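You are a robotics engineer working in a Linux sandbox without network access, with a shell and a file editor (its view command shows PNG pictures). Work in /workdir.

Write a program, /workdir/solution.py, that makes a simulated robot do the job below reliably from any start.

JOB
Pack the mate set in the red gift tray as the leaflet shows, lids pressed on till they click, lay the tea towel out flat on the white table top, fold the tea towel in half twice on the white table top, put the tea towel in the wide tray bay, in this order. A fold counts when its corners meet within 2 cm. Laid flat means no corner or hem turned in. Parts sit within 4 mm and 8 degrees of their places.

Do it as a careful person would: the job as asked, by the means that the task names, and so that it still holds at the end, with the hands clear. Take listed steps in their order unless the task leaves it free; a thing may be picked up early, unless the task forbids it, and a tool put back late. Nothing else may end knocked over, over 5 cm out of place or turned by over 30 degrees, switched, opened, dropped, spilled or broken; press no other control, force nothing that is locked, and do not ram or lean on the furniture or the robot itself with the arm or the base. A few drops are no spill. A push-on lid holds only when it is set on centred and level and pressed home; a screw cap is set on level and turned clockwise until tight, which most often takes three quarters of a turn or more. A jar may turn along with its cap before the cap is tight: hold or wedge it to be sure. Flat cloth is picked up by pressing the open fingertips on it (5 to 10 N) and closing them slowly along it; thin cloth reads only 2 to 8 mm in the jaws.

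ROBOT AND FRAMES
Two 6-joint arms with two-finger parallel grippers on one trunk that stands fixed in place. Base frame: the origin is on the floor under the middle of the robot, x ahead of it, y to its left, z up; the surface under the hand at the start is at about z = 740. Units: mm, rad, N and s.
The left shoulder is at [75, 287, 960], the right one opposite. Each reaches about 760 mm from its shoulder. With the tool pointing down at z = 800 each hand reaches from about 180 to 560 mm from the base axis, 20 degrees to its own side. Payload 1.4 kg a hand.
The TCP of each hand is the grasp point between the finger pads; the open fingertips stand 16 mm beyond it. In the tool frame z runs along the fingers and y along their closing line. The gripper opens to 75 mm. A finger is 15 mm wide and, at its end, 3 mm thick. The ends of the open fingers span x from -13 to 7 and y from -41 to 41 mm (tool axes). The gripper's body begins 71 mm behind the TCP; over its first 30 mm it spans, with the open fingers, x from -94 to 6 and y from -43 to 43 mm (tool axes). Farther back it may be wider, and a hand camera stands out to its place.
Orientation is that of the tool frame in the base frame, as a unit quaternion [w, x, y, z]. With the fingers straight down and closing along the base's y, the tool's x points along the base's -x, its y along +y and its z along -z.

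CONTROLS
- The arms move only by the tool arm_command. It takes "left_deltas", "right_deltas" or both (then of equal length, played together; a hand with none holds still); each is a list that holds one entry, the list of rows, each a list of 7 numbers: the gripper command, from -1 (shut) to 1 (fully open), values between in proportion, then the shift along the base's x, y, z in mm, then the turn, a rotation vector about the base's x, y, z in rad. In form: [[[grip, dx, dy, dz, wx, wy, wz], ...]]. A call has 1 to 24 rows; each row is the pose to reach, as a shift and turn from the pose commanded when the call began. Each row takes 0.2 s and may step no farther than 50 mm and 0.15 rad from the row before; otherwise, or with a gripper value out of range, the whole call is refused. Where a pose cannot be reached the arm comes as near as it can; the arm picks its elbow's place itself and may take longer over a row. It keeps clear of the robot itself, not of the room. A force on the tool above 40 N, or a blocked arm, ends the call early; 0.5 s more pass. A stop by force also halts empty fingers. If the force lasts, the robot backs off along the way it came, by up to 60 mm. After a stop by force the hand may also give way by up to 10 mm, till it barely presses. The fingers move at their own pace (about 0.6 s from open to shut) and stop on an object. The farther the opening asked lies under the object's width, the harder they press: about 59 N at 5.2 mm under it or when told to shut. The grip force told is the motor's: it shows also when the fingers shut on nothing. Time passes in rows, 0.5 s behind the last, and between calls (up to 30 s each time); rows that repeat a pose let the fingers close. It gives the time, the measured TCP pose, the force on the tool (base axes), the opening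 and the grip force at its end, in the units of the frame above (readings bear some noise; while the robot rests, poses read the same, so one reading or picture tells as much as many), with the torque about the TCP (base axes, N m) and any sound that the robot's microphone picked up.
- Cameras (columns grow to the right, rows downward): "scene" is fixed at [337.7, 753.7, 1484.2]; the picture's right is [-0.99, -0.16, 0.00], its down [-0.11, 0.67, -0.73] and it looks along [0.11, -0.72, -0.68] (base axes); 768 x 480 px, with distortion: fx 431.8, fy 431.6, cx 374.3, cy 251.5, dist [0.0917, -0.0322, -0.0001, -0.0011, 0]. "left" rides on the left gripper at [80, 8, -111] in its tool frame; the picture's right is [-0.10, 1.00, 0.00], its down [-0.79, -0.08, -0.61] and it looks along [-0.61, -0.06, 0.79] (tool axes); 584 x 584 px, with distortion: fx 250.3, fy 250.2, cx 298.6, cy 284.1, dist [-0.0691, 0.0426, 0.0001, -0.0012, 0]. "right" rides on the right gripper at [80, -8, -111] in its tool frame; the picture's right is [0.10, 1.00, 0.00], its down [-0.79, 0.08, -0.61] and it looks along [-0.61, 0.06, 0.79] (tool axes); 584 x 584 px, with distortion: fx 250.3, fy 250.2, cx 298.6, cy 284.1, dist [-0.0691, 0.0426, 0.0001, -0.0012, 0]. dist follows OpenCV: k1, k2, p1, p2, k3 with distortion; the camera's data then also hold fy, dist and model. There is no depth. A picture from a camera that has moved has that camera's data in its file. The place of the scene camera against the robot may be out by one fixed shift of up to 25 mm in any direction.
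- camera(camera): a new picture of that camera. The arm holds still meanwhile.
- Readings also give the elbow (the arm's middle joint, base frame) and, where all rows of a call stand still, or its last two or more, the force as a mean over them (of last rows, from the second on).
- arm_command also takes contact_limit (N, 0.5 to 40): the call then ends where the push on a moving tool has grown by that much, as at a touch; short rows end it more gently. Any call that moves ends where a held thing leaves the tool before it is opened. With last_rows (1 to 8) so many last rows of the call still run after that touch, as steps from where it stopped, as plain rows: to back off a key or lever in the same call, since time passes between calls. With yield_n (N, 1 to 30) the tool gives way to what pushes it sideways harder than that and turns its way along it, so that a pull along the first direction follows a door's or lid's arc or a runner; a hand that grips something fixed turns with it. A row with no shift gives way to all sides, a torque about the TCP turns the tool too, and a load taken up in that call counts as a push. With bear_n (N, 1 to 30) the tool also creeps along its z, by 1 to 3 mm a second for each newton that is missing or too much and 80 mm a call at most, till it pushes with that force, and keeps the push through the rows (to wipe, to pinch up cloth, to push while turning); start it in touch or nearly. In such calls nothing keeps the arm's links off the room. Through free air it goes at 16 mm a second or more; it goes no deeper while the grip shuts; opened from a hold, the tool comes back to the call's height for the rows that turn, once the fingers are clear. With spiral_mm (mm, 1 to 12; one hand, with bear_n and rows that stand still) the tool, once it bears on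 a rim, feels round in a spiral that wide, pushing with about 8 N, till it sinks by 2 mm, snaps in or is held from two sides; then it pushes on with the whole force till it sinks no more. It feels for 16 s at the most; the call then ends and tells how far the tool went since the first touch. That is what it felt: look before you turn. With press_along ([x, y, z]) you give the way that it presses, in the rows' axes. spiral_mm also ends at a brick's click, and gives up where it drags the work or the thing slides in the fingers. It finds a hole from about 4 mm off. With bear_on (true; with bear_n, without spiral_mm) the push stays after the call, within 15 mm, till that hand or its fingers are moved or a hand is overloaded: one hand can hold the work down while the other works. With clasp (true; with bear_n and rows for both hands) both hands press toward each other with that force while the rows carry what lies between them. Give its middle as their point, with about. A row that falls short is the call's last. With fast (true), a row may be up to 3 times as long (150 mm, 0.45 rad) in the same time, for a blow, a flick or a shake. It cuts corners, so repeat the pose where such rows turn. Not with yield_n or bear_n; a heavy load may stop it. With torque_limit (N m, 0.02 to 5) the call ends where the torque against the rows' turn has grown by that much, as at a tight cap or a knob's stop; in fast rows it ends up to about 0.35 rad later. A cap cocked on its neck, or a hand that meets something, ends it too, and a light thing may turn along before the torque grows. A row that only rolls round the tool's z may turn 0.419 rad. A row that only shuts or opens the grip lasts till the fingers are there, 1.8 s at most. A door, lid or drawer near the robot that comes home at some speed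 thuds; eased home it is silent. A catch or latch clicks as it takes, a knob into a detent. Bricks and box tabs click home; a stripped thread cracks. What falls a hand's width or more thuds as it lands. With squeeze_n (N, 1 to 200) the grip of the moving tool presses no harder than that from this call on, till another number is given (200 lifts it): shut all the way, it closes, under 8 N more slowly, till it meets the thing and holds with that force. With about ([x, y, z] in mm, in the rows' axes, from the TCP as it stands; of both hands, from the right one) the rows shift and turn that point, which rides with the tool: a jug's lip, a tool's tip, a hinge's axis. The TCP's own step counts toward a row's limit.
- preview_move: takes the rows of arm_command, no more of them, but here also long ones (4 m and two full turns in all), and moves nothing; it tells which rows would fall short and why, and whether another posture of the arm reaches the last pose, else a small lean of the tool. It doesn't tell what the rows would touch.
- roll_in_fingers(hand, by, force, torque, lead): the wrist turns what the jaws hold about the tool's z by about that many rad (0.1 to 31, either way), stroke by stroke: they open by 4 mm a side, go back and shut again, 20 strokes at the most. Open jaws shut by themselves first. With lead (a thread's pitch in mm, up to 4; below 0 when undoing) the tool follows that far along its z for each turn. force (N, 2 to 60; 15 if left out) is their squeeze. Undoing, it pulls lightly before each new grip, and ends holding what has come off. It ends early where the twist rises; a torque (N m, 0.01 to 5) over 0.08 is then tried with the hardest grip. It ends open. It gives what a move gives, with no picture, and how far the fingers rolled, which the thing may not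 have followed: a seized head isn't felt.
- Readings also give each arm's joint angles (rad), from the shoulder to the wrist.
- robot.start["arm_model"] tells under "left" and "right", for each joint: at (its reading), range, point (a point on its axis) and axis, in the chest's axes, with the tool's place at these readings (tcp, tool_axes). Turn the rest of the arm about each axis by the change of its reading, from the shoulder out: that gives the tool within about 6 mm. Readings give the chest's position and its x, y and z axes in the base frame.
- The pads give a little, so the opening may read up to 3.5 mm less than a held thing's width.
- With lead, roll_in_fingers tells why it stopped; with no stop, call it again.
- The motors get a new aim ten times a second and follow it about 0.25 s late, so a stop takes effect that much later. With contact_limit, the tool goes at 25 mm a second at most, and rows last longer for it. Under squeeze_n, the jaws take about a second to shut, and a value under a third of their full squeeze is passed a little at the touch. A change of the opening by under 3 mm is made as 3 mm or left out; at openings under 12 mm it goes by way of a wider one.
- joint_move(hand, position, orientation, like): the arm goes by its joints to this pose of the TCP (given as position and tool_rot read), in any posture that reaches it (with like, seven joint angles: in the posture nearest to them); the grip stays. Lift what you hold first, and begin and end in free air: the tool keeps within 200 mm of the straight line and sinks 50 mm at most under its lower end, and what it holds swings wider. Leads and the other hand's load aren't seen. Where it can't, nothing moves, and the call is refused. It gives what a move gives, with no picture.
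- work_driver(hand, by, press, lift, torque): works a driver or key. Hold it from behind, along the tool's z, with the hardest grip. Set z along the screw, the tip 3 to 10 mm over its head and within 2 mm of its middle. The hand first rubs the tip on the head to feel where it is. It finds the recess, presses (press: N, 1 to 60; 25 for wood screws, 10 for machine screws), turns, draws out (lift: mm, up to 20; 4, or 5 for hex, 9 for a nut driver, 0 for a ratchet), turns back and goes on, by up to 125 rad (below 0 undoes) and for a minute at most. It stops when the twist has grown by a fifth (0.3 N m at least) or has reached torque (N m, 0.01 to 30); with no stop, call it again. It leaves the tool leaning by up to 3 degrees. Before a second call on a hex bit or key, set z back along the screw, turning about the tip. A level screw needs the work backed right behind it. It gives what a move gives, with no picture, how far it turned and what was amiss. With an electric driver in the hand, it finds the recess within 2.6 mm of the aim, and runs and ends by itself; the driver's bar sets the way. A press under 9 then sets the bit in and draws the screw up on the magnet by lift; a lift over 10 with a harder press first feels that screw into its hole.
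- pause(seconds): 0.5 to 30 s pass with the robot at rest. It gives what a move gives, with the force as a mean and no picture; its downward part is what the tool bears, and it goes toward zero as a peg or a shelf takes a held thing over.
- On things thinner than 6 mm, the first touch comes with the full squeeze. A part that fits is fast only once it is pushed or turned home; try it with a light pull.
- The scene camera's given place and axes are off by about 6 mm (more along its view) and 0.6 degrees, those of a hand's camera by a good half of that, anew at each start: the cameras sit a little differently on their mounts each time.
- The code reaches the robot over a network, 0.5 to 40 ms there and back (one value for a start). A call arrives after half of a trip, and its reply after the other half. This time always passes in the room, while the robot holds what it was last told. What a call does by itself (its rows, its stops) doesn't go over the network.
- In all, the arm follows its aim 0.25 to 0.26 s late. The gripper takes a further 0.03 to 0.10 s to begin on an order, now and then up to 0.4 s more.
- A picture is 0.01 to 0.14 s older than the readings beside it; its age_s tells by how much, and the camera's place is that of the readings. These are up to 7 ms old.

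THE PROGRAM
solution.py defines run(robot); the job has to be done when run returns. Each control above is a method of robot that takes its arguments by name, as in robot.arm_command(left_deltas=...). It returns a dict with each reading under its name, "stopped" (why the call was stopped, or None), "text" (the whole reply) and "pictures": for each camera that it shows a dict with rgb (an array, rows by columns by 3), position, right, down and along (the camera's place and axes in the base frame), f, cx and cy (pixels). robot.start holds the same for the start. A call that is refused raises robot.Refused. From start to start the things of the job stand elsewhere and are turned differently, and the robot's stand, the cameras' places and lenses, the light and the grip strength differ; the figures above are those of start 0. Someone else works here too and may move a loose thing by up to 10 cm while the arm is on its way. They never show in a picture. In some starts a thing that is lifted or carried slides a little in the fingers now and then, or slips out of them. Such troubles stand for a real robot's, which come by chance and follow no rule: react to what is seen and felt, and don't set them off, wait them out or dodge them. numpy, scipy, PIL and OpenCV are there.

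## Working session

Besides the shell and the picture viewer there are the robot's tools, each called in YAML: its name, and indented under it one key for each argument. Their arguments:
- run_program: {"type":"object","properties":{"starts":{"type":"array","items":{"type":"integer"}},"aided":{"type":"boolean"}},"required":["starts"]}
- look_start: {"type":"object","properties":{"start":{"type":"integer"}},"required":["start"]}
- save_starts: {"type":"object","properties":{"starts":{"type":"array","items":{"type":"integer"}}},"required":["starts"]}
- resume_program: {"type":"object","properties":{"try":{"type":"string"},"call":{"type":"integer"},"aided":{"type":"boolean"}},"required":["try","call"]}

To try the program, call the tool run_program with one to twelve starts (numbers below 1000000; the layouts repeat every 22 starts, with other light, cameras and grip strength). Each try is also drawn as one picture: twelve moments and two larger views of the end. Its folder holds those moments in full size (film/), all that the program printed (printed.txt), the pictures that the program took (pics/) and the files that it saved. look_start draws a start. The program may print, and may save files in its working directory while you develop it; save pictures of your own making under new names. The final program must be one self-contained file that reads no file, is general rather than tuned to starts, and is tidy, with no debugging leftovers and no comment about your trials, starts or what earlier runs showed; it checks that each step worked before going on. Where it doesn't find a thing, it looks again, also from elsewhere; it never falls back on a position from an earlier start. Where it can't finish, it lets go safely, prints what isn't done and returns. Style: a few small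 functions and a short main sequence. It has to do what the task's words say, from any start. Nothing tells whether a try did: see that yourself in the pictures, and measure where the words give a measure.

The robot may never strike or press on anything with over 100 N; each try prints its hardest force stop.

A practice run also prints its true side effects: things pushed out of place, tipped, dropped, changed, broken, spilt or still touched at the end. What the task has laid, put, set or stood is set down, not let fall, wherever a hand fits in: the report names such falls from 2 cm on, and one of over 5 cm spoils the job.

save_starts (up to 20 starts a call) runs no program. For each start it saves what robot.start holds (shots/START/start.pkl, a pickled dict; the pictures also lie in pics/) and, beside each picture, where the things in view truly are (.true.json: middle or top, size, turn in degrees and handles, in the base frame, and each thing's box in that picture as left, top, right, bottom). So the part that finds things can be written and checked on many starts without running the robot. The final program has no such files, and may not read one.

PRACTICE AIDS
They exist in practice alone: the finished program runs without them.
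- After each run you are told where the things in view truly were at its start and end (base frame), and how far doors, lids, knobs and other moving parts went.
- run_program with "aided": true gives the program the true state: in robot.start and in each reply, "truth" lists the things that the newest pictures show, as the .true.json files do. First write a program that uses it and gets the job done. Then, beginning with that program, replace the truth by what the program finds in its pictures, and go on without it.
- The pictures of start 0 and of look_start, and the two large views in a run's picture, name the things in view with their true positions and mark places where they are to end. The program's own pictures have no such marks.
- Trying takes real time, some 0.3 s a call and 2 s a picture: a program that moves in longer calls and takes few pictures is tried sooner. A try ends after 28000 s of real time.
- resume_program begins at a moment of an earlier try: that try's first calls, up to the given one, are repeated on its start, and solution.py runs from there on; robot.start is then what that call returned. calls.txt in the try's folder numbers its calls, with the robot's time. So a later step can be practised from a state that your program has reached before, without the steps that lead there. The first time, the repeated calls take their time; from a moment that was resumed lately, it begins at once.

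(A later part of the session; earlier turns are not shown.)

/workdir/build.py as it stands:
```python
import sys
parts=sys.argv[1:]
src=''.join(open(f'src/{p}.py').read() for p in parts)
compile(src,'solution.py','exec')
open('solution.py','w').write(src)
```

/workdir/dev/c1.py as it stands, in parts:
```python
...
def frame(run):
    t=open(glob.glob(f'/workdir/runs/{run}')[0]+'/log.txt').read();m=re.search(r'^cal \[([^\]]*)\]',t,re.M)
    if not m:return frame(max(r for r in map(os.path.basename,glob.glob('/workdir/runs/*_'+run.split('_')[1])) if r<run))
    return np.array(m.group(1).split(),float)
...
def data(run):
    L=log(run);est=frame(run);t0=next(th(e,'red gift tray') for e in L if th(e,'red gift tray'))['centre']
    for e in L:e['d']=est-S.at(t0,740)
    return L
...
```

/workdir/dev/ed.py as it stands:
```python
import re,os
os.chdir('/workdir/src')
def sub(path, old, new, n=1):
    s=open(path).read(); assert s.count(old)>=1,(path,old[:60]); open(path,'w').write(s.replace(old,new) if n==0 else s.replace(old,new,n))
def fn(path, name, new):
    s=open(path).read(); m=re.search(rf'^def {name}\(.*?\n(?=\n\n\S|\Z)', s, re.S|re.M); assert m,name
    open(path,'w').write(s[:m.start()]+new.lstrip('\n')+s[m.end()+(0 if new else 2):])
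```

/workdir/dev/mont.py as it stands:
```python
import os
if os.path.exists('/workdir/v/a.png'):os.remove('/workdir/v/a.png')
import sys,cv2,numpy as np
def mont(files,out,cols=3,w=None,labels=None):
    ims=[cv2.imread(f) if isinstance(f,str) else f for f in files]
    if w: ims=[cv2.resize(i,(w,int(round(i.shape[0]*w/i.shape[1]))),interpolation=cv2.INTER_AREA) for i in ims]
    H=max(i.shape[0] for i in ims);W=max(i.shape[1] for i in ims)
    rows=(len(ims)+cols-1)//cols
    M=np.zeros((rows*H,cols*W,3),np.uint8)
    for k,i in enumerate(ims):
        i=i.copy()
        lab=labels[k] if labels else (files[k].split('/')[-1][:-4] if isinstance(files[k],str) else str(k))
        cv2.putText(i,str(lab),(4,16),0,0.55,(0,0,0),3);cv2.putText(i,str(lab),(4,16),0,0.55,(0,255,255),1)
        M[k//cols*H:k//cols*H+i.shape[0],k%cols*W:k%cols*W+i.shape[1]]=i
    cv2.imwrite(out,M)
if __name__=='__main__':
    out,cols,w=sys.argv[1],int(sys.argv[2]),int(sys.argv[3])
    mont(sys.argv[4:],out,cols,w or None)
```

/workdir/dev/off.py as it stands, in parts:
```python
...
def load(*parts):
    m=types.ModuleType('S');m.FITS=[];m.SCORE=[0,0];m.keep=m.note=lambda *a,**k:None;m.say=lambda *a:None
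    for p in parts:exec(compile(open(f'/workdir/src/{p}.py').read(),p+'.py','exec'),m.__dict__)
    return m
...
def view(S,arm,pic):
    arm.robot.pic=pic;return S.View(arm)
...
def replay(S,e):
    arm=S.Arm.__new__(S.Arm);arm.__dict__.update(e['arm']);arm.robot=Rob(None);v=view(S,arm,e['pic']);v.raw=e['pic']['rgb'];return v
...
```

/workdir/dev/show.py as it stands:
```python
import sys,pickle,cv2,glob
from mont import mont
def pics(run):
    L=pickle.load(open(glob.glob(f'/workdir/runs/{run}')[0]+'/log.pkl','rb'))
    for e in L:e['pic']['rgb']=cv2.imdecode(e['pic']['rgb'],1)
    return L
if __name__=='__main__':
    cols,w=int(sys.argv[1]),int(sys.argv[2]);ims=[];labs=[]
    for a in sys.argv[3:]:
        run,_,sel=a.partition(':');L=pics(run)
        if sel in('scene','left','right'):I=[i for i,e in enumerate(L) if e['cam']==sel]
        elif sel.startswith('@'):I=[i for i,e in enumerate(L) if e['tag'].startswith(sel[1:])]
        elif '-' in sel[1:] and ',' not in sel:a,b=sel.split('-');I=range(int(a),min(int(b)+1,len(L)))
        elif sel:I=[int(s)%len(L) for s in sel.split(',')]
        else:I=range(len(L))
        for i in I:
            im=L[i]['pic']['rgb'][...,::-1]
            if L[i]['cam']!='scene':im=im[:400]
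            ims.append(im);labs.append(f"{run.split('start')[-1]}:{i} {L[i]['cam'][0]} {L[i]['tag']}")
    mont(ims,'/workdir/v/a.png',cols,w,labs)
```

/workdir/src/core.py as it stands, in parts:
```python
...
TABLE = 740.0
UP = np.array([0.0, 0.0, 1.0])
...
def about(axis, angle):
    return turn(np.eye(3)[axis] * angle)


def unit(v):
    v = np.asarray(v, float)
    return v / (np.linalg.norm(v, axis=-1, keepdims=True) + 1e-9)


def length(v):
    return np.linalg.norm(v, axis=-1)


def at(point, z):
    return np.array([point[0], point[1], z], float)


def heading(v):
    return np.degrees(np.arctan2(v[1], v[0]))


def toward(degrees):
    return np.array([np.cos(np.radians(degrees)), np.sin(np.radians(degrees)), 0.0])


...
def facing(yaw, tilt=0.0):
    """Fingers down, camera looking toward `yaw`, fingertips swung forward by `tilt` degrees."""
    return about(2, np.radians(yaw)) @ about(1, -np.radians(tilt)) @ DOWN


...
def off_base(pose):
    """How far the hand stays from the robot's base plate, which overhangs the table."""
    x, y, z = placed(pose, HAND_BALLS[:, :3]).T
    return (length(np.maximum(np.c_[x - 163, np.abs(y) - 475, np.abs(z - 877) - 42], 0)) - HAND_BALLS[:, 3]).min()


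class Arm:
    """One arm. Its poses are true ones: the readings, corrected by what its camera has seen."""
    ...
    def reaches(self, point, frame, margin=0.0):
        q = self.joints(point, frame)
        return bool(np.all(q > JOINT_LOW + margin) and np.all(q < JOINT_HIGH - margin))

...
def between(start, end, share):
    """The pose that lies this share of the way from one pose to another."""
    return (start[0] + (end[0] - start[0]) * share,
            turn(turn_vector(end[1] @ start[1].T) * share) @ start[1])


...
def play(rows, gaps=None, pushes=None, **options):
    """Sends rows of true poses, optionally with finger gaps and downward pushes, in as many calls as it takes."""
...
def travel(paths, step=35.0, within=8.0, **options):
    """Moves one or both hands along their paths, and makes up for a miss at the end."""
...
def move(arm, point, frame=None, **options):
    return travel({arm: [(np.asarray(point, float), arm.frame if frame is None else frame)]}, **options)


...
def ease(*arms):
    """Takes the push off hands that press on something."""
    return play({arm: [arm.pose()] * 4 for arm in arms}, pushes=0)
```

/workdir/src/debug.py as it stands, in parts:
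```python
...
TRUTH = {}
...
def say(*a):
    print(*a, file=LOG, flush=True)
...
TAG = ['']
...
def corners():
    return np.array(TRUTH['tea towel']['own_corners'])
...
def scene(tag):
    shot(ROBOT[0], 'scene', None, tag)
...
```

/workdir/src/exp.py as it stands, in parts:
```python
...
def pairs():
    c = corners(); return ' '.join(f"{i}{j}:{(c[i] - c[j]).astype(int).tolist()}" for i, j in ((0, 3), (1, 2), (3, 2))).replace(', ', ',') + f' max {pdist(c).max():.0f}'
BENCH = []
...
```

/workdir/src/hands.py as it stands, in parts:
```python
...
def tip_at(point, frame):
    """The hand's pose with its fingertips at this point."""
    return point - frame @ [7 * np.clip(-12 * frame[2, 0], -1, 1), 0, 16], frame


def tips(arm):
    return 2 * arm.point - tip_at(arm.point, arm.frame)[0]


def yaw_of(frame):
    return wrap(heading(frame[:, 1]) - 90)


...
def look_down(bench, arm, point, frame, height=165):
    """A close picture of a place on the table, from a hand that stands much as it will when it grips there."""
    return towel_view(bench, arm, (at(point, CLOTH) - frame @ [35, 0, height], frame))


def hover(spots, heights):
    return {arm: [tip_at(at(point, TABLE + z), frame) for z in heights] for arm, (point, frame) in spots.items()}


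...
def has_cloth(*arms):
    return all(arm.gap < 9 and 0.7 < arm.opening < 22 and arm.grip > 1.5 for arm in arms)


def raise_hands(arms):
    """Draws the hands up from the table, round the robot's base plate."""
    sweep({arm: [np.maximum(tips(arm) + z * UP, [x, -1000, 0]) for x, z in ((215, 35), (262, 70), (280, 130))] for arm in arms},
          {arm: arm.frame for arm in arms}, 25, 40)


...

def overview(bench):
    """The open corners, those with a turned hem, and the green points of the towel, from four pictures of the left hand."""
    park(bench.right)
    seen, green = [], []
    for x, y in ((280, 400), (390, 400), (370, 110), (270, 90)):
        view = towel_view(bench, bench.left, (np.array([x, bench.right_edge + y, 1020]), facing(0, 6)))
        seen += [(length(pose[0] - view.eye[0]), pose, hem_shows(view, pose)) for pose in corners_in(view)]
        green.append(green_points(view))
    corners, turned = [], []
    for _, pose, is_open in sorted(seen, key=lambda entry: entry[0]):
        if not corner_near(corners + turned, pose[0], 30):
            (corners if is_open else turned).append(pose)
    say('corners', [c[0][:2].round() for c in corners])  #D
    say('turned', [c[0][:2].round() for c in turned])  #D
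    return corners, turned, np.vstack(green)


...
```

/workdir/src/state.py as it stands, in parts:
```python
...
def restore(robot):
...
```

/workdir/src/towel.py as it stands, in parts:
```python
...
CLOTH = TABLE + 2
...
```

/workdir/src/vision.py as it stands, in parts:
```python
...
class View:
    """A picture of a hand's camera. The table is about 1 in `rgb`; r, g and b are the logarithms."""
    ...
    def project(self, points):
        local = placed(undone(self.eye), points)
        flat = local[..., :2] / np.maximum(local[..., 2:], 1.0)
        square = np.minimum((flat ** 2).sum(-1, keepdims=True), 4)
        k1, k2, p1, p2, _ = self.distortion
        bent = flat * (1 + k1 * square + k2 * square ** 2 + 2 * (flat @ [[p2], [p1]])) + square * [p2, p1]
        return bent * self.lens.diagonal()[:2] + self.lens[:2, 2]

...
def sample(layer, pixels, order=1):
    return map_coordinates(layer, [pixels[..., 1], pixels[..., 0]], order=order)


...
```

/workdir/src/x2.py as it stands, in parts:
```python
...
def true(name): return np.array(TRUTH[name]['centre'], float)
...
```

View /workdir/v/a.png

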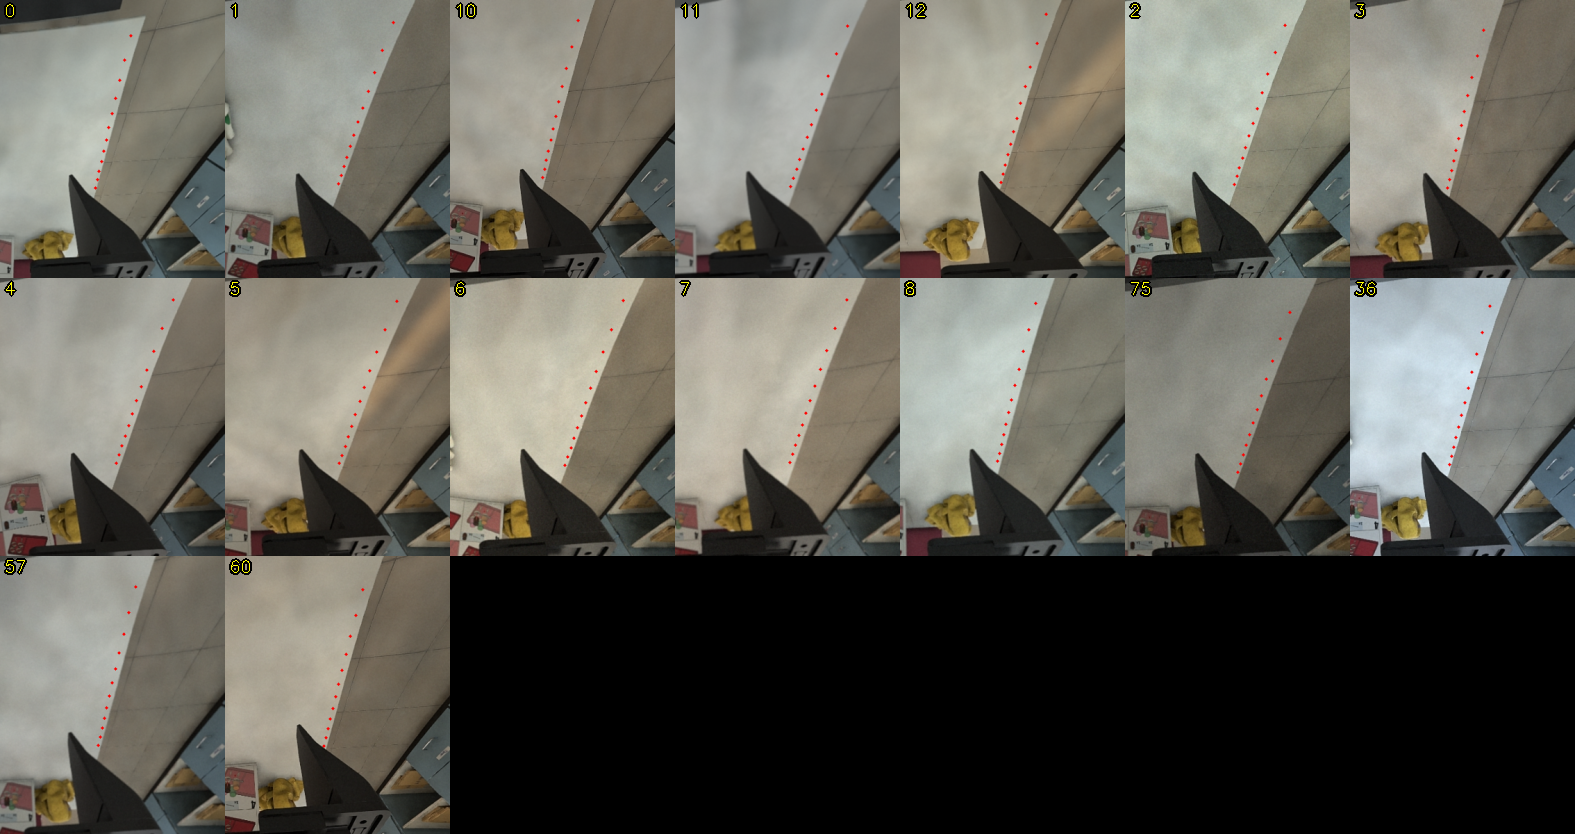

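```bash
cd /workdir/dev; cat >> ../src/towel.py <<'E'


def table_edge(view, near, reach):
    """The y of the table's left edge abreast of a point, looked for within reach of it."""
    steps, best = np.arange(-reach, reach + 1.0), []
    x, y = np.meshgrid(np.arange(-150, 151, 5.0), steps, indexing="ij")
    for slope in np.linspace(-0.04, 0.04, 9):
        pixels = view.project(at(near, TABLE) + np.dstack([x, y + slope * x, 0 * x]))
        light, free = sample(view.g + view.b, pixels), sample(view.free, pixels, 0)
        fall = (np.clip(light[:, :-6] - light[:, 6:], -0.3, 0.6) * free[:, :-6] * free[:, 6:]).sum(0)
        fall = np.convolve(fall, [1, 2, 3, 2, 1], "same")
        best.append((fall.max(), near[1] + steps[fall.argmax() + 3]))
    return max(best)[1]
E
cat > e2.py <<'E'
from c1 import *
S=load('core','vision','tray','towel')
runs=sorted(os.path.basename(r) for r in glob.glob('/workdir/runs/03[6789]_*'))
for run in runs:
    n=int(run.split('start')[1])
    L=data(run);es=[e for e in L if 'overview' in e['tag']][:2];ty=frame(run)
    print(n%22,n,ty[:2].round(),[round(S.table_edge(replay(S,e),np.array([350,ty[1]+920,0]),90)-es[0]['d'][1]) for e in es])
E
python3 e2.py | sort -n
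```

```text
0 0 [ 372. -390.] [523, 524]
0 66 [ 373. -390.] [524, 525]
1 1 [ 309. -339.] [579, 578]
1 1 [ 309. -340.] [578, 578]
1 23 [ 309. -339.] [582, 580]
2 2 [ 304. -346.] [576, 576]
2 2 [ 305. -346.] [576, 575]
2 24 [ 304. -346.] [581, 581]
2 24 [ 304. -346.] [582, 581]
2 46 [ 304. -347.] [580, 579]
2 46 [ 304. -347.] [580, 579]
2 68 [ 304. -346.] [579, 578]
3 3 [ 310. -391.] [527, 526]
3 3 [ 310. -391.] [529, 527]
3 47 [ 307. -390.] [525, 525]
4 26 [ 310. -288.] [629, 629]
4 4 [ 311. -288.] [627, 626]
4 4 [ 312. -289.] [626, 626]
4 48 [ 310. -288.] [634, 632]
4 48 [ 311. -288.] [633, 631]
4 70 [ 311. -288.] [631, 628]
4 70 [ 312. -288.] [631, 629]
5 5 [ 308. -339.] [580, 580]
5 5 [ 309. -339.] [581, 581]
6 28 [ 319. -335.] [579, 577]
6 6 [ 320. -335.] [576, 577]
7 51 [ 317. -284.] [630, 628]
7 7 [ 317. -283.] [629, 627]
7 7 [ 318. -283.] [629, 627]
8 30 [ 307. -386.] [530, 529]
8 8 [ 307. -386.] [528, 528]
9 31 [ 311. -344.] [578, 577]
9 75 [ 310. -344.] [577, 578]
10 10 [ 311. -391.] [528, 528]
10 10 [ 311. -392.] [528, 529]
11 11 [ 306. -285.] [630, 626]
11 11 [ 307. -285.] [627, 625]
11 33 [ 306. -286.] [629, 626]
11 55 [ 306. -286.] [629, 626]
11 77 [ 307. -286.] [628, 625]
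11 77 [ 307. -286.] [629, 626]
12 12 [ 318. -391.] [525, 525]
12 12 [ 319. -390.] [524, 525]
12 78 [ 320. -390.] [525, 527]
13 57 [ 317. -388.] [526, 527]
13 79 [ 318. -387.] [524, 524]
14 36 [ 313. -384.] [526, 526]
16 60 [ 304. -384.] [526, 525]
```

```bash
cd /workdir; cat > src/prim.py <<'E'


def slant(lean, tilt, yaw=0):
    """Fingers that close across the jaws' plane and lean to the robot's right by `lean` degrees."""
    return about(2, np.radians(yaw)) @ about(0, -np.radians(lean)) @ facing(0, tilt)


def press_on(arm, point, frame, push=3):
    arm.gap = 70
    spot = {arm: (point, frame)}
    travel(hover(spot, [70, 28]), 40, 8)
    play(hover(spot, [18, 10, 6, 6, 6]), pushes=[0, 0, 1, push, push])


def shove(arm, shift, swing=0, push=3):
    """Moves and turns the cloth that the open fingertips press on."""
    start, frame = tips(arm), arm.frame
    goal = start + shift, about(2, np.radians(swing)) @ frame
    count = 2 + int(max(length(shift) / 18, abs(swing) / 6))
    poses = [between((start, frame), goal, share) for share in np.r_[np.linspace(0, 1, count)[1:], 1, 1]]
    play({arm: [tip_at(*pose) for pose in poses]}, pushes=push)
    say('shove', shift, swing, 'miss', tips(arm) - goal[0], round(yaw_of(arm.frame) - yaw_of(goal[1])))  #D


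def grip_overhang(arm, hem, yaw, tilt, lean=40, depth=18):
    """Grips all layers of an edge that overhangs the table, one finger coming from below."""
    frame, outward = slant(lean, tilt, yaw), toward(yaw + 90)
    across = -frame[:, 1]

    def rows(way):
        return {arm: [tip_at(at(hem + out * outward, TABLE + z) + gap / 2 * across, frame) for out, z, gap in way]}

    arm.gap, low = 75, -depth / np.tan(np.radians(lean)) - 7
    travel(rows([(22, 70, 75), (22, low + 10, 75), (10, low, 75)]), 30, 6)
    travel(rows([(-depth, low, 75)]), 10, 3)
    TAG[0] = 'T under'; View(arm)  #D
    way = np.c_[-depth - np.array([0, 0, 0, 1, 3, 5, 6, 6, 6, 6]), np.r_[np.linspace(low + 8, 16, 6), 16, 16, 16, 16], [66, 56, 46, 36, 26, 14, 0, 0, 0, 0]]
    play(rows(way), {arm: way[:, 2]})
    say('held', arm.opening); TAG[0] = 'T held'; View(arm)  #D
    return has_cloth(arm)


def strip_frame(b):
    c = corners() + b.d; u = unit(at(c[0] - c[1], 0)); v = np.cross(u, UP)
    return at(c[0], CLOTH), at(c[1], CLOTH), u, v
def see(b, arm, p, tag, h=230):
    TAG[0] = 'T ' + tag; look_down(b, arm, p, facing(0), h); say('RESULT', tag, pairs(), TRUTH['tea towel']['top_z'], corners()[1])
E
cat > src/x26.py <<'E'
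def film(b, tag):
    TAG[0] = 'T ' + tag; View(b.right)
def main(robot):
    b = restore(robot); BENCH.append(b); L, R = b.left, b.right
    TAG[0] = 'T'; view = View(L)
    move(R, [330, -240, 950], facing(80, 25), step=45, within=50)
    c0, c1, u, v = strip_frame(b)
    press_on(L, c0 - 95 * u + 95 * v, facing(0))
    for k in range(4):
        view = View(L); c0, c1, u, v = strip_frame(b)
        edge = table_edge(view, at([330, 575], 0), 60)
        want = edge + 30 - (c0 + 40 * v)[1]
        say('edge', edge, want, pairs())
        if abs(want) < 4: break
        shove(L, np.array([0, want + 6 * np.sign(want), 0]))
    ease(L); raise_hands([L])
    see(b, L, c0, 'slid', 150)
    c0, c1, u, v = strip_frame(b)
    VG, tilt, yaw = 40, 30, heading(v)
    grip_overhang(L, c0 + VG * v, yaw, tilt)
    say('RESULT held', pairs(), corners()[[0, 3]])
    start, goal = tips(L), c1 + VG * v + 24 * u
    def arc(angles):
        return {L: [tip_at(at(start + (goal - start) * (1 - np.cos(a)) / 2, TABLE + 22 + 150 * np.sin(a) ** 0.8), slant(40 - 80 * a / np.pi, tilt, yaw)) for a in np.radians(angles)]}
    for part in ((10, 25, 40), (55, 70, 85), (100, 115), (130, 145), (160, 170, 179.9)):
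        travel(arc(part), 20, 20 if part[-1] < 170 else 4)
        film(b, f'arc {part[-1]}'); say('RESULT', part[-1], pairs())
        if part[-1] in (85, 145): scene('arc')
    View(L)
    p, f = tips(L), L.frame
    gaps = [12, 24, 36, 46, 46, 46]
    play({L: [tip_at(p + g / 2 * f[:, 1] - o * u + z * UP, f) for g, o, z in zip(gaps, (2, 8, 16, 26, 36, 42), (0, 0, 0, 2, 10, 30))]}, {L: gaps})
    film(b, 'open')
    raise_hands([L])
    see(b, L, c1 + 110 * u + 80 * v, 'done', 200)
E
python3 build.py core vision tray towel hands debug state exp prim x26; cd dev; python3 - <<'E'
from c1 import *
S=load('core','vision','tray','towel','hands')
import pickle
class R: start=pickle.load(open('/workdir/shots/0/start.pkl','rb'))
L=S.Arm(R,'left');np=S.np
def slant(lean,tilt,yaw=0):return S.about(2,np.radians(yaw))@S.about(0,-np.radians(lean))@S.facing(0,tilt)
print(slant(40,0)[:,2],slant(40,0)[:,1])
for name,ys,z,lean in(('start',(550,600,650),722,40),('mid',(300,350,400),915,0),('end',(100,150,200),762,-40)):
  for y in ys:
    for x in(250,300,350,400,450):
        print(name,y,x,[t for t in range(-20,61,5) if L.reaches(*(p:=S.tip_at(np.array([x,y,z]),slant(lean,t))),0.04) and S.off_base(p)>0][::1][:1],[t for t in range(-20,61,5) if L.reaches(*(p:=S.tip_at(np.array([x,y,z]),slant(lean,t))),0.04) and S.off_base(p)>0][-1:],end=' | ')
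    print()
E
```

```text
[ 0.   -0.64 -0.77] [ 0.    0.77 -0.64]
start 550 250 [0] [60] | start 550 300 [10] [60] | start 550 350 [15] [60] | start 550 400 [20] [60] | start 550 450 [30] [60] | 
start 600 250 [20] [60] | start 600 300 [25] [60] | start 600 350 [25] [60] | start 600 400 [35] [60] | start 600 450 [40] [60] | 
start 650 250 [45] [60] | start 650 300 [40] [60] | start 650 350 [45] [60] | start 650 400 [50] [60] | start 650 450 [55] [60] | 
mid 300 250 [-20] [45] | mid 300 300 [-15] [45] | mid 300 350 [-10] [50] | mid 300 400 [-5] [60] | mid 300 450 [0] [60] | 
mid 350 250 [-20] [45] | mid 350 300 [-15] [45] | mid 350 350 [-10] [55] | mid 350 400 [-5] [60] | mid 350 450 [0] [60] | 
mid 400 250 [-20] [45] | mid 400 300 [-15] [45] | mid 400 350 [-10] [55] | mid 400 400 [-5] [60] | mid 400 450 [0] [60] | 
end 100 250 [] [] | end 100 300 [0] [60] | end 100 350 [5] [60] | end 100 400 [10] [60] | end 100 450 [20] [60] | 
end 150 250 [-20] [-15] | end 150 300 [-15] [60] | end 150 350 [-5] [60] | end 150 400 [0] [60] | end 150 450 [10] [60] | 
end 200 250 [-20] [-15] | end 200 300 [-20] [55] | end 200 350 [-15] [60] | end 200 400 [-5] [60] | end 200 450 [0] [60] | 
```

resume_program:
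  try: "039_start1"
  call: 143
  aided: true

```text
start 1: the program ran to its end; ended at 268 s after 39 calls; force stops 0; side effects: none; picture: runs/045_start1/film.png
truly, at the start (base frame, mm): green yerba tin middle [655.0, -244.0, 787.0], turned -5.0 degrees; pink sugar tin middle [600.0, -325.0, 789.0], turned -90.0 degrees; orange coffee tin middle [634.0, -424.0, 789.0], turned -105.0 degrees; wooden mate cup middle [594.0, -520.0, 785.0], turned 111.0 degrees; steel drinking straw middle [517.0, -459.0, 770.0], turned -90.0 degrees; green tin lid middle [518.0, -165.0, 754.0], turned -90.0 degrees; pink tin lid middle [518.0, -245.0, 754.0], turned -90.0 degrees; orange tin lid middle [518.0, -325.0, 754.0], turned -90.0 degrees; tea towel middle [335.0, 210.0, 766.0], its own corners [[324.0, 186.0, 741.0], [463.0, 234.0, 741.0], [404.0, 150.0, 759.0], [213.0, 160.0, 741.0]], 16% lying open; white table top top [520.0, -40.0, 740.0], turned -90.0 degrees; wide tray bay top [310.0, -251.0, 745.0], turned -90.0 degrees; red gift tray middle [310.0, -340.0, 757.0], turned -90.0 degrees; mate set board middle [560.0, -340.0, 758.0], turned -90.0 degrees
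truly, at the end (base frame, mm): green yerba tin middle [655.0, -244.0, 787.0], turned -5.0 degrees; pink sugar tin middle [600.0, -325.0, 789.0], turned -90.0 degrees; orange coffee tin middle [634.0, -424.0, 789.0], turned -105.0 degrees; wooden mate cup middle [594.0, -520.0, 785.0], turned 111.0 degrees; steel drinking straw middle [517.0, -459.0, 770.0], turned -90.0 degrees; green tin lid middle [518.0, -165.0, 754.0], turned -90.0 degrees; pink tin lid middle [518.0, -245.0, 754.0], turned -90.0 degrees; orange tin lid middle [518.0, -325.0, 754.0], turned -90.0 degrees; tea towel middle [372.0, 265.0, 750.0], its own corners [[300.0, 281.0, 742.0], [319.0, 147.0, 741.0], [306.0, 144.0, 741.0], [294.0, 132.0, 768.0]], 30% lying open; white table top top [520.0, -40.0, 740.0], turned -90.0 degrees; wide tray bay top [310.0, -251.0, 745.0], turned -90.0 degrees; red gift tray middle [310.0, -340.0, 757.0], turned -90.0 degrees; mate set leaflet middle [704.0, 138.0, 873.0], turned -105.0 degrees; mate set board middle [560.0, -340.0, 758.0], turned -90.0 degrees; yellow t-shirt middle [783.0, 430.0, 772.0], its own corners (two of the hem, then the upper outer ends) [[704.0, 425.0, 741.0], [776.0, 433.0, 741.0], [832.0, 331.0, 741.0], [728.0, 506.0, 741.0]], the middle of its top edge [867.0, 407.0, 745.0], 21% lying open
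```

```bash
cd /workdir/dev; r=$(ls ../runs | tail -1); echo $r; cut -c1-200 ../runs/$r/log.txt | grep -v "^PIC" | head -60; python3 show.py 4 390 $r:1-30
```

```text
045_start1
  t228.3 r4 r n16 [ 330. -240.  950.] e [ 0.8  0.4 -3.1] [-0.4 -0.7 -0.3] F [ 1.2 -0.6  0.6] op 75.0  
  t229.9 r5 l n5 [429.3 400.3 784. ] e [ 3.   0.2 -1.4] [-0.4  0.6  0.1] F [-0.3  0.5  1.4] op 70.0  
  t231.4 r7 l n5 [429.3 400.3 762. ] e [-4.3 -3.1 -6.6] [-0.4  0.6 -0. ] F [-0.6  0.1  2.5] op 70.0  
edge 565.0 94.73046628872237 03:[6,6,-5] 12:[9,2,-2] 32:[50,472,3] max 481
  t233.6 r16 l n8 [425.1 498.  755.7] e [-3.  -8.   0.4] [-1.3  0.5 -0.1] F [-2.7 -3.3  3.3] op 70.0  
shove [  0.  100.7   0. ] 0 miss [-2.4 -8.4  0.4] 0
edge 529.0 -25.934733716154255 03:[5,5,-7] 12:[10,3,-2] 32:[32,474,3] max 480
  t235.0 r21 l n4 [421.7 457.8 756.3] e [-0.5  7.6 -0.5] [ 1.4 -0.1 -0.1] F [3.4 2.6 2.1] op 70.2  
shove [  0.  -31.9   0. ] 0 miss [-0.6  8.  -0.5] 0
edge 572.0 29.460760420945235 03:[8,5,-5] 12:[10,3,-2] 32:[33,463,3] max 470
  t236.4 r27 l n4 [421.2 500.9 755.7] e [-1.8 -6.4  0.5] [-1.4  0.5  0.1] F [-2.9 -2.8  4.1] op 70.0  
shove [ 0.  35.5  0. ] 0 miss [-1.3 -6.8  0.5] 0
edge 590.0 31.734575531744213 03:[8,5,-12] 12:[10,4,-2] 32:[25,474,3] max 480
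  t238.0 r34 l n5 [419.2 532.1 756.4] e [-3.3 -6.2  1. ] [-0.8  0.9  0.1] F [-3.1 -3.1  2.9] op 70.0  
shove [ 0.  37.7  0. ] 0 miss [-2.3 -6.4  0.9] 0
  t239.3 r38 l n4 [415.9 526.  757.3] e [-1.4 -0.6  3.5] [-0.   0.6 -0. ] F [-1.4 -0.9 -0.7] op 70.0  
  t241.4 r42 l n8 [414.6 525.3 890.9] e [-0.1 -1.  -2.6] [-0.5  0.8  0. ] F [-1.   0.1 -1.8] op 70.0  
  t242.6 r43 l n3 [370.1 590.2 892. ] e [-2.3  1.6  0.6] [ 0.4 -0.3 -0.1] F [3.5 2.5 0.5] op 75.0  
RESULT slid 03:[-1,-10,-16] 12:[10,3,-2] 32:[24,462,-27] max 463 766.0 [318. 142. 741.]
  t246.0 r47 l n14 [367.9 583.5 748.9] e [-1.3 -1.5 -2. ] [-0.5  0.2  0.3] F [ 0.6  3.9 -2. ] op 75.0  
  t247.3 r51 l n4 [367.1 555.5 748.9] e [1.6 0.4 1. ] [ 0.1 -0.1  0. ] F [ 1.1  3.1 -0.9] op 75.0  
  t249.9 r61 l n10 [367.8 578.3 769.3] e [0.5 0.1 2.2] [ 0.1  0.1 -0.5] F [-1.2 -4.5  0.5] op 2.0  
held 2.0
RESULT held 03:[6,4,-13] 12:[10,2,-2] 32:[38,452,-4] max 458 [[352. 597. 726.]
 [346. 593. 739.]]
  t252.4 r70 l n10 [367.2 526.3 883.4] e [ 0.1  0.1 -0.9] [-1.  -0.5  0.2] F [ 0.5  2.4 -0.3] op 2.0  
RESULT 40 03:[-16,62,-148] 12:[10,3,-2] 32:[29,397,106] max 461
  t255.0 r79 l n10 [362.7 384.5 928.9] e [-2.1  1.4  1.7] [0.1 0.1 0.2] F [0.7 2.1 0.3] op 2.0  
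RESULT 85 03:[-35,12,-160] 12:[10,3,-2] 32:[20,263,158] max 307
  t257.1 r88 l n7 [359.4 278.4 917.7] e [ 1.9 -1.  -0.5] [ 0.3  0.1 -0.3] F [-2.5  2.4 -1.9] op 2.0  
RESULT 115 03:[-36,30,-151] 12:[10,3,-2] 32:[22,161,149] max 220
  t259.1 r95 l n7 [356.8 195.1 874. ] e [-0.   1.8  1.8] [-0.4  0.1 -0.1] F [-1.1  2.1 -0.3] op 2.0  
RESULT 145 03:[-34,50,-116] 12:[10,3,-2] 32:[18,87,114] max 145
  t261.3 r105 l n8 [355.5 154.9 776.2] e [ 1.4 -3.4 -1.2] [-0.5 -0.5  0.3] F [-0.3  2.1  1.3] op 2.0  
RESULT 179.9 03:[-27,92,-22] 12:[10,3,-1] 32:[16,43,22] max 135
  t263.1 r112 l n6 [356.3 127.8 819.5] e [-2.5  3.4 -0.9] [ 1.2  0.4 -0.5] F [ 1.  1. -2.] op 45.8  
  t265.3 r116 l n8 [353.8 131.3 948.6] e [ 0.2 -0.9  1.4] [0.1 0.1 0.1] F [ 0.6  2.9 -1.1] op 45.8  
  t267.8 r118 l n10 [435.3 250.8 942. ] e [-0.6  0.1  0.6] [ 0.2 -0.5  0.3] F [-4.7  0.5 -0.6] op 74.8  
RESULT done 03:[6,149,-26] 12:[13,3,0] 32:[-12,-12,27] max 151 784.0 [319. 147. 741.]
```

View /workdir/v/a.png

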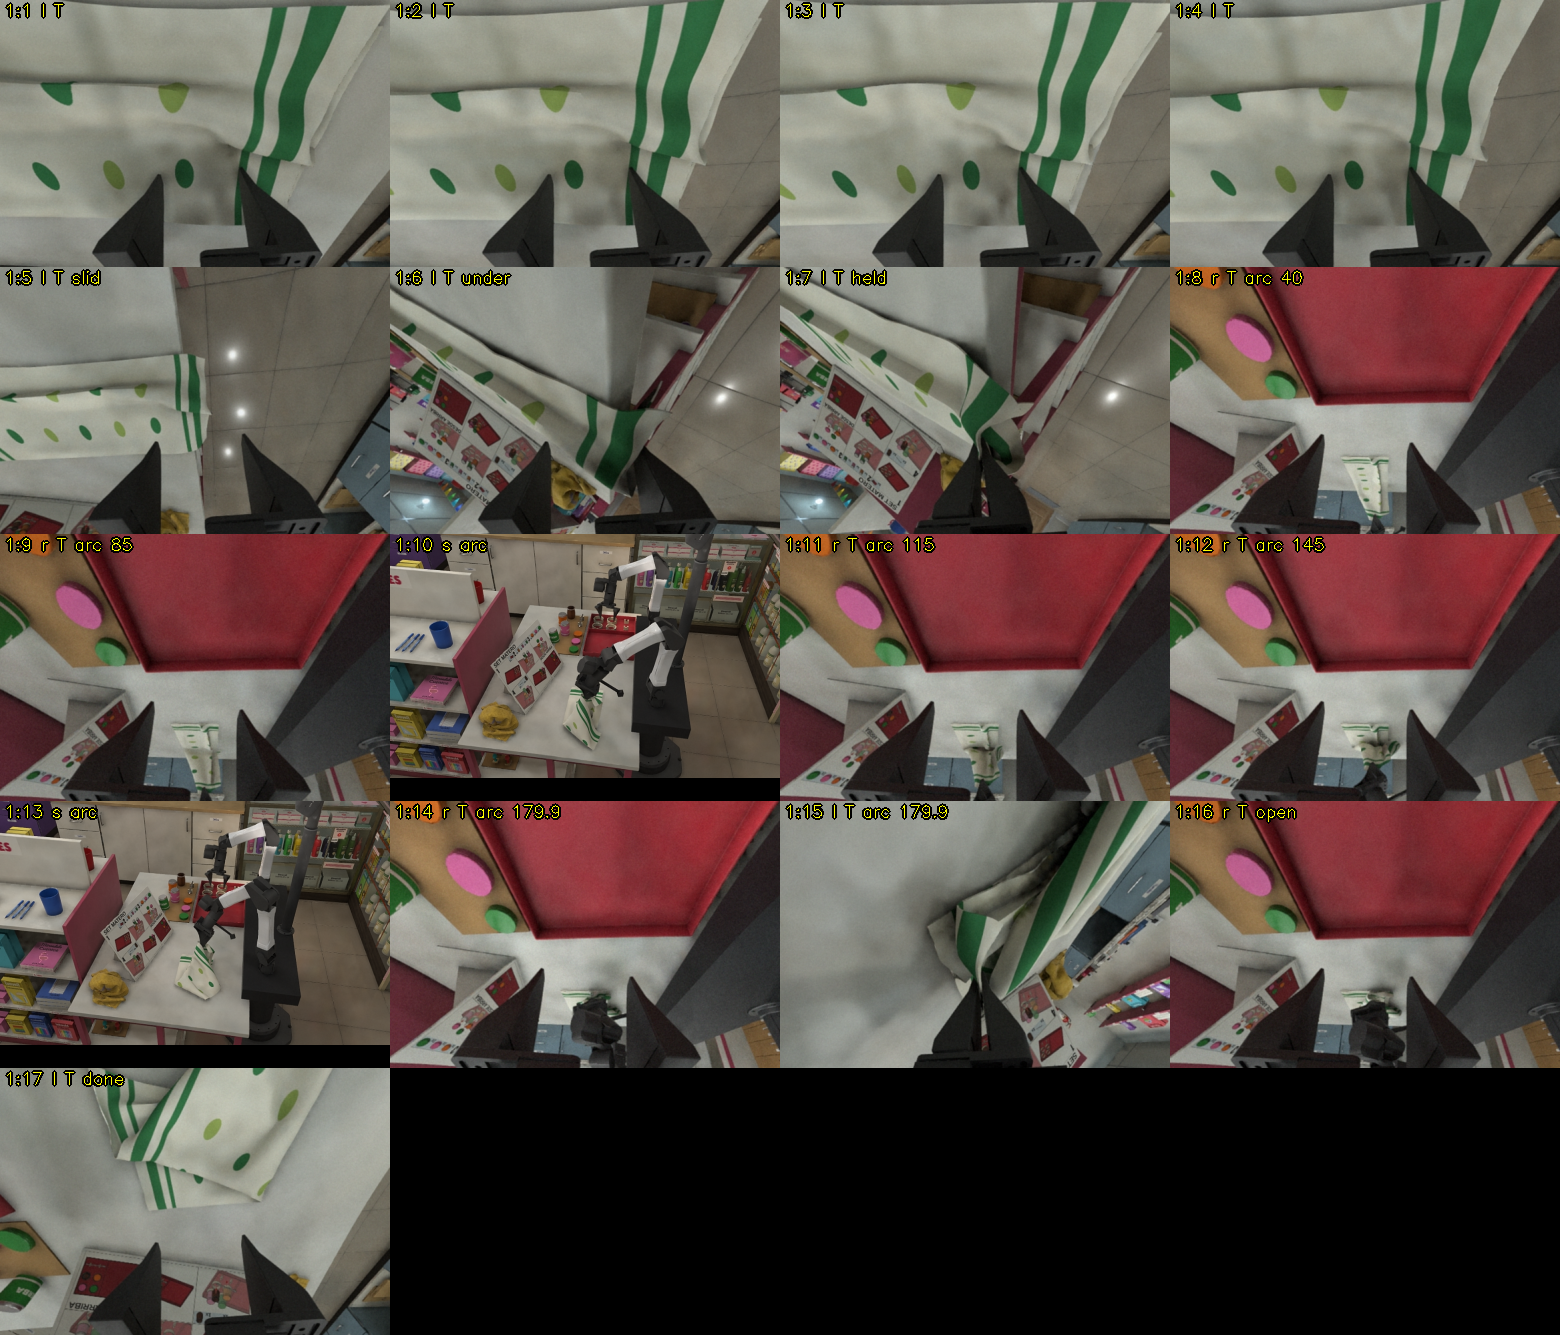

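```bash
cd /workdir; python3 - <<'E'
import sys; sys.path.insert(0,'dev')
from ed import *
sub('x26.py',"move(R, [330, -240, 950], facing(80, 25), step=45, within=50)","move(R, [400, -110, 930], facing(88, 52), step=45, within=50)")
sub('x26.py',"""        edge = table_edge(view, at([330, 575], 0), 60)
        want = edge + 30 - (c0 + 40 * v)[1]""","""        edge = 579
        want = edge + 23 - (c0 + 40 * v)[1]""")
sub('x26.py',"if abs(want) < 4","if abs(want) < 3")
sub('x26.py',"grip_overhang(L, c0 + VG * v, yaw, tilt)","grip_overhang(L, c0 + VG * v, yaw, tilt, depth=16)")
sub('x26.py',"        if part[-1] in (85, 145): scene('arc')","        if part[-1] in (85, 145): scene('arc')\n        if part[-1] == 40 and corners()[0][2] < 780: return\n        if part[-1] == 115: move(R, [400, -200, 950], facing(88, 48), step=45, within=50)")
E
python3 build.py core vision tray towel hands debug state exp prim x26
cat > dev/last.sh <<'E'
#!/bin/bash
cd /workdir/dev; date; r=$(ls ../runs | tail -1); echo $r; grep -v "^PIC\|^  t" ../runs/$r/log.txt | cut -c1-180 | head -${3:-50}; python3 show.py ${1:-4} ${2:-390} $r:${4:-1-40}
E
chmod +x dev/last.sh
```

```text
(no output)
```

resume_program:
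  try: "039_start1"
  call: 143
  aided: true

```text
start 1: the program ran to its end; ended at 270 s after 41 calls; force stops 0; side effects: none; picture: runs/046_start1/film.png
truly, at the start (base frame, mm): green yerba tin middle [655.0, -244.0, 787.0], turned -5.0 degrees; pink sugar tin middle [600.0, -325.0, 789.0], turned -90.0 degrees; orange coffee tin middle [634.0, -424.0, 789.0], turned -105.0 degrees; wooden mate cup middle [594.0, -520.0, 785.0], turned 111.0 degrees; steel drinking straw middle [517.0, -459.0, 770.0], turned -90.0 degrees; green tin lid middle [518.0, -165.0, 754.0], turned -90.0 degrees; pink tin lid middle [518.0, -245.0, 754.0], turned -90.0 degrees; orange tin lid middle [518.0, -325.0, 754.0], turned -90.0 degrees; tea towel middle [335.0, 210.0, 766.0], its own corners [[324.0, 186.0, 741.0], [463.0, 234.0, 741.0], [404.0, 150.0, 759.0], [213.0, 160.0, 741.0]], 16% lying open; white table top top [520.0, -40.0, 740.0], turned -90.0 degrees; wide tray bay top [310.0, -251.0, 745.0], turned -90.0 degrees; red gift tray middle [310.0, -340.0, 757.0], turned -90.0 degrees; mate set board middle [560.0, -340.0, 758.0], turned -90.0 degrees
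truly, at the end (base frame, mm): green yerba tin middle [655.0, -244.0, 787.0], turned -5.0 degrees; pink sugar tin middle [600.0, -325.0, 789.0], turned -90.0 degrees; orange coffee tin middle [634.0, -424.0, 789.0], turned -105.0 degrees; wooden mate cup middle [594.0, -520.0, 785.0], turned 111.0 degrees; steel drinking straw middle [517.0, -459.0, 770.0], turned -90.0 degrees; green tin lid middle [518.0, -165.0, 754.0], turned -90.0 degrees; pink tin lid middle [518.0, -245.0, 754.0], turned -90.0 degrees; tea towel middle [383.0, 242.0, 748.0], its own corners [[303.0, 174.0, 759.0], [320.0, 152.0, 741.0], [301.0, 153.0, 741.0], [288.0, 108.0, 748.0]], 25% lying open; white table top top [520.0, -40.0, 740.0], turned -90.0 degrees; wide tray bay top [310.0, -251.0, 745.0], turned -90.0 degrees; red gift tray middle [310.0, -340.0, 757.0], turned -90.0 degrees; mate set board middle [560.0, -340.0, 758.0], turned -90.0 degrees; mate set leaflet middle [704.0, 138.0, 873.0], turned -105.0 degrees; yellow t-shirt middle [783.0, 430.0, 772.0], its own corners (two of the hem, then the upper outer ends) [[704.0, 425.0, 741.0], [776.0, 433.0, 741.0], [832.0, 331.0, 741.0], [728.0, 506.0, 741.0]], the middle of its top edge [867.0, 407.0, 745.0], 21% lying open
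```

```bash
/workdir/dev/last.sh 4 390 50 3-40
```

```text
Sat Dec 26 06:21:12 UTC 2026
046_start1
edge 579 101.73046628872237 03:[6,6,-5] 12:[9,2,-2] 32:[50,472,3] max 481
shove [  0.  107.7   0. ] 0 miss [-3.6 -8.7  0.4] 0
edge 579 11.730520774274055 03:[5,4,-12] 12:[10,3,-2] 32:[28,475,2] max 480
shove [ 0.  17.7  0. ] 0 miss [-1.3 -5.8  0.3] 0
edge 579 8.507842917779271 03:[6,-2,-15] 12:[10,3,-2] 32:[24,473,-9] max 474
shove [ 0.  14.5  0. ] 0 miss [-1.4 -6.5  0.3] 0
edge 579 12.112203634343018 03:[3,-12,-22] 12:[9,3,-2] 32:[21,472,-12] max 473
shove [ 0.  18.1  0. ] 0 miss [-1.8 -6.6  0.2] 0
RESULT slid 03:[-1,-10,-14] 12:[10,3,-2] 32:[21,459,-32] max 461 765.0 [320. 143. 741.]
held 2.4
RESULT held 03:[-5,-14,-9] 12:[12,0,-2] 32:[41,442,-3] max 444 [[343. 574. 731.]
 [348. 588. 740.]]
RESULT 40 03:[-3,-13,-14] 12:[11,1,-2] 32:[32,395,108] max 411
RESULT 85 03:[-2,-3,-16] 12:[11,1,-1] 32:[30,265,170] max 316
RESULT 115 03:[-4,0,-18] 12:[12,1,-1] 32:[34,161,163] max 232
RESULT 145 03:[-2,7,-15] 12:[12,1,-2] 32:[30,84,125] max 154
RESULT 179.9 03:[0,6,4] 12:[17,-1,0] 32:[27,37,36] max 65
RESULT done 03:[15,66,11] 12:[19,-1,0] 32:[-13,-45,7] max 69 777.0 [320. 152. 741.]
```

View /workdir/v/a.png

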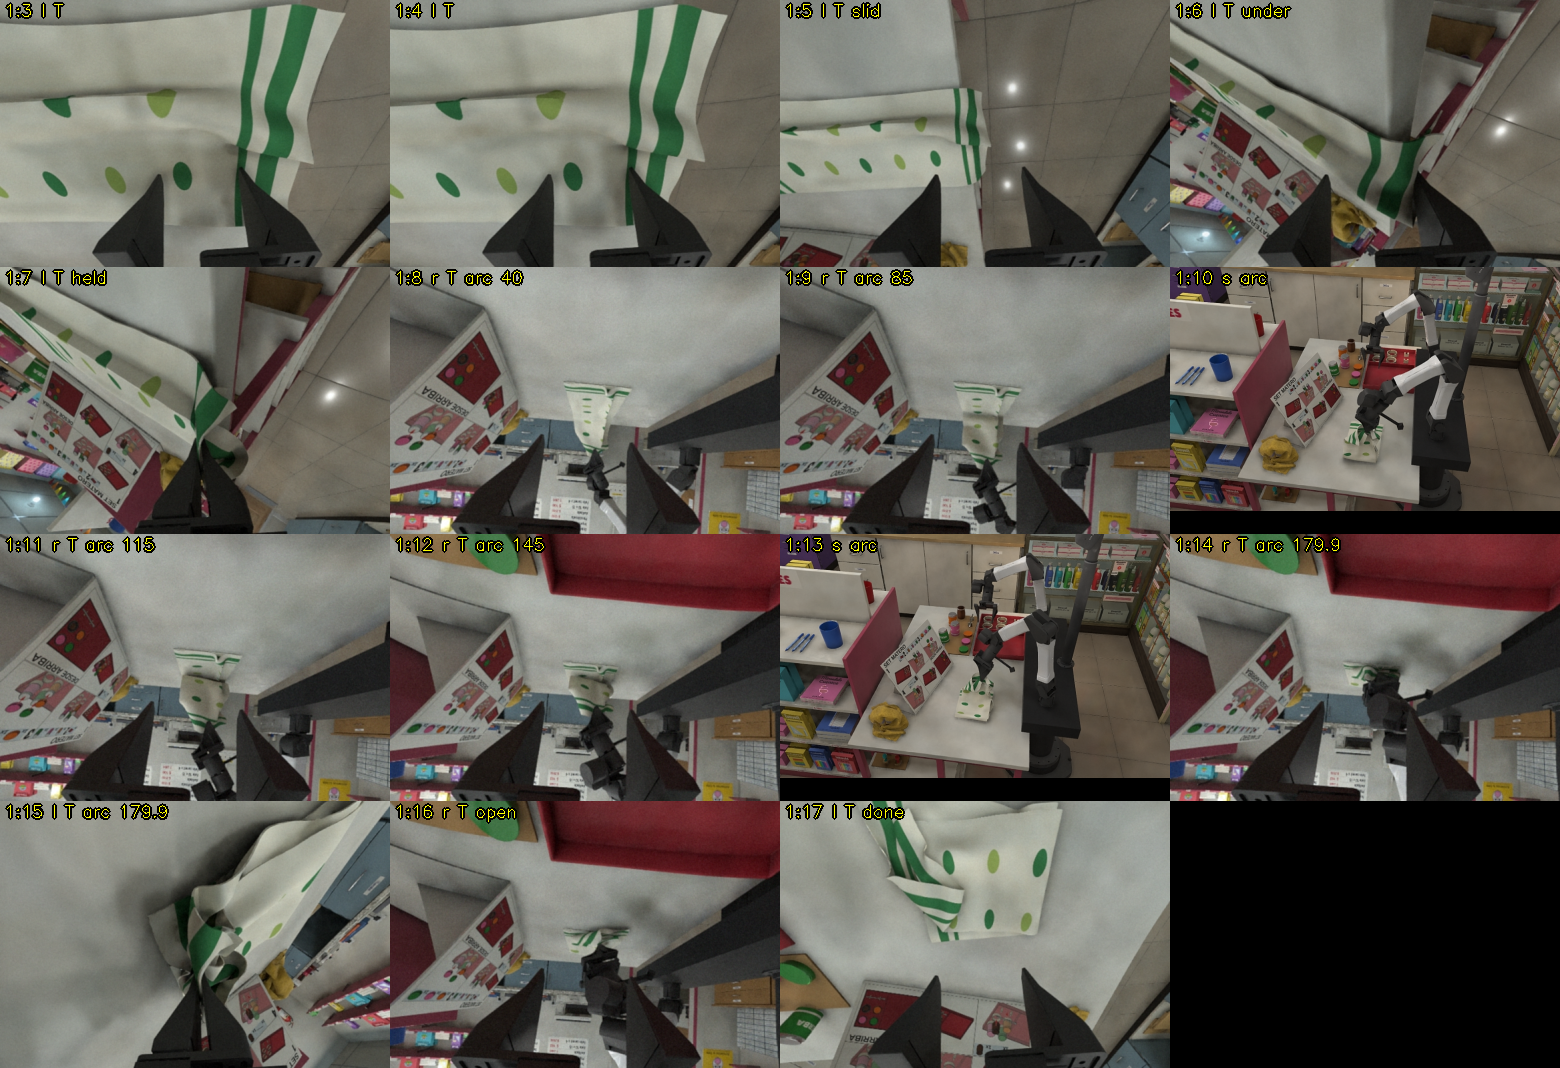

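```bash
cd /workdir; python3 - <<'E'
import json,glob
for s in (0,1,4):
  for f in glob.glob(f'shots/{s}/**/*.true.json',recursive=True)[:3]:
    d=json.load(open(f)); d=d if isinstance(d,list) else d.get('things',d)
    for t in d:
        if 'table' in t['name']: print(s,t)
E
grep "^PIC" runs/046_start1/log.txt | head -8 | cut -c1-120; cd dev; python3 show.py 2 780 046_start1:5,6,7,15
```

```text
0 {'name': 'white table top', 'top': [570.0, -90.0, 740.0], 'size': [1210.0, 790.0], 'yaw': -90.0}
0 {'name': 'white table top', 'top': [570.0, -90.0, 740.0], 'size': [1210.0, 790.0], 'yaw': -90.0}
0 {'name': 'white table top', 'top': [570.0, -90.0, 740.0], 'size': [1210.0, 790.0], 'yaw': -90.0}
1 {'name': 'white table top', 'top': [520.0, -40.0, 740.0], 'size': [1210.0, 790.0], 'yaw': -90.0}
1 {'name': 'white table top', 'top': [520.0, -40.0, 740.0], 'size': [1210.0, 790.0], 'yaw': -90.0}
1 {'name': 'white table top', 'top': [520.0, -40.0, 740.0], 'size': [1210.0, 790.0], 'yaw': -90.0}
4 {'name': 'white table top', 'top': [520.0, 10.0, 740.0], 'size': [1210.0, 790.0], 'yaw': -90.0}
4 {'name': 'white table top', 'top': [520.0, 10.0, 740.0], 'size': [1210.0, 790.0], 'yaw': -90.0}
4 {'name': 'white table top', 'top': [520.0, 10.0, 740.0], 'size': [1210.0, 790.0], 'yaw': -90.0}
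PIC 0 left T [[345, 503, 741], [298, 27, 741], [289, 25, 743], [339, 497, 746]] 0.48 765.0
PIC 1 left T [[345, 503, 741], [298, 27, 741], [289, 25, 743], [339, 497, 746]] 0.48 766.0
PIC 2 left T [[337, 591, 733], [314, 115, 741], [304, 112, 743], [332, 587, 745]] 0.49 770.0
PIC 3 left T [[336, 594, 719], [316, 126, 741], [306, 123, 743], [330, 596, 734]] 0.48 769.0
PIC 4 left T [[332, 590, 709], [317, 133, 741], [308, 130, 743], [329, 602, 731]] 0.48 768.0
PIC 5 left T slid [[330, 589, 697], [320, 143, 741], [310, 140, 743], [331, 599, 711]] 0.46 765.0
PIC 6 left T under [[331, 580, 694], [320, 143, 741], [310, 140, 743], [332, 590, 709]] 0.46 765.0
PIC 7 left T held [[343, 574, 731], [319, 146, 741], [307, 146, 743], [348, 588, 740]] 0.47 797.0
```

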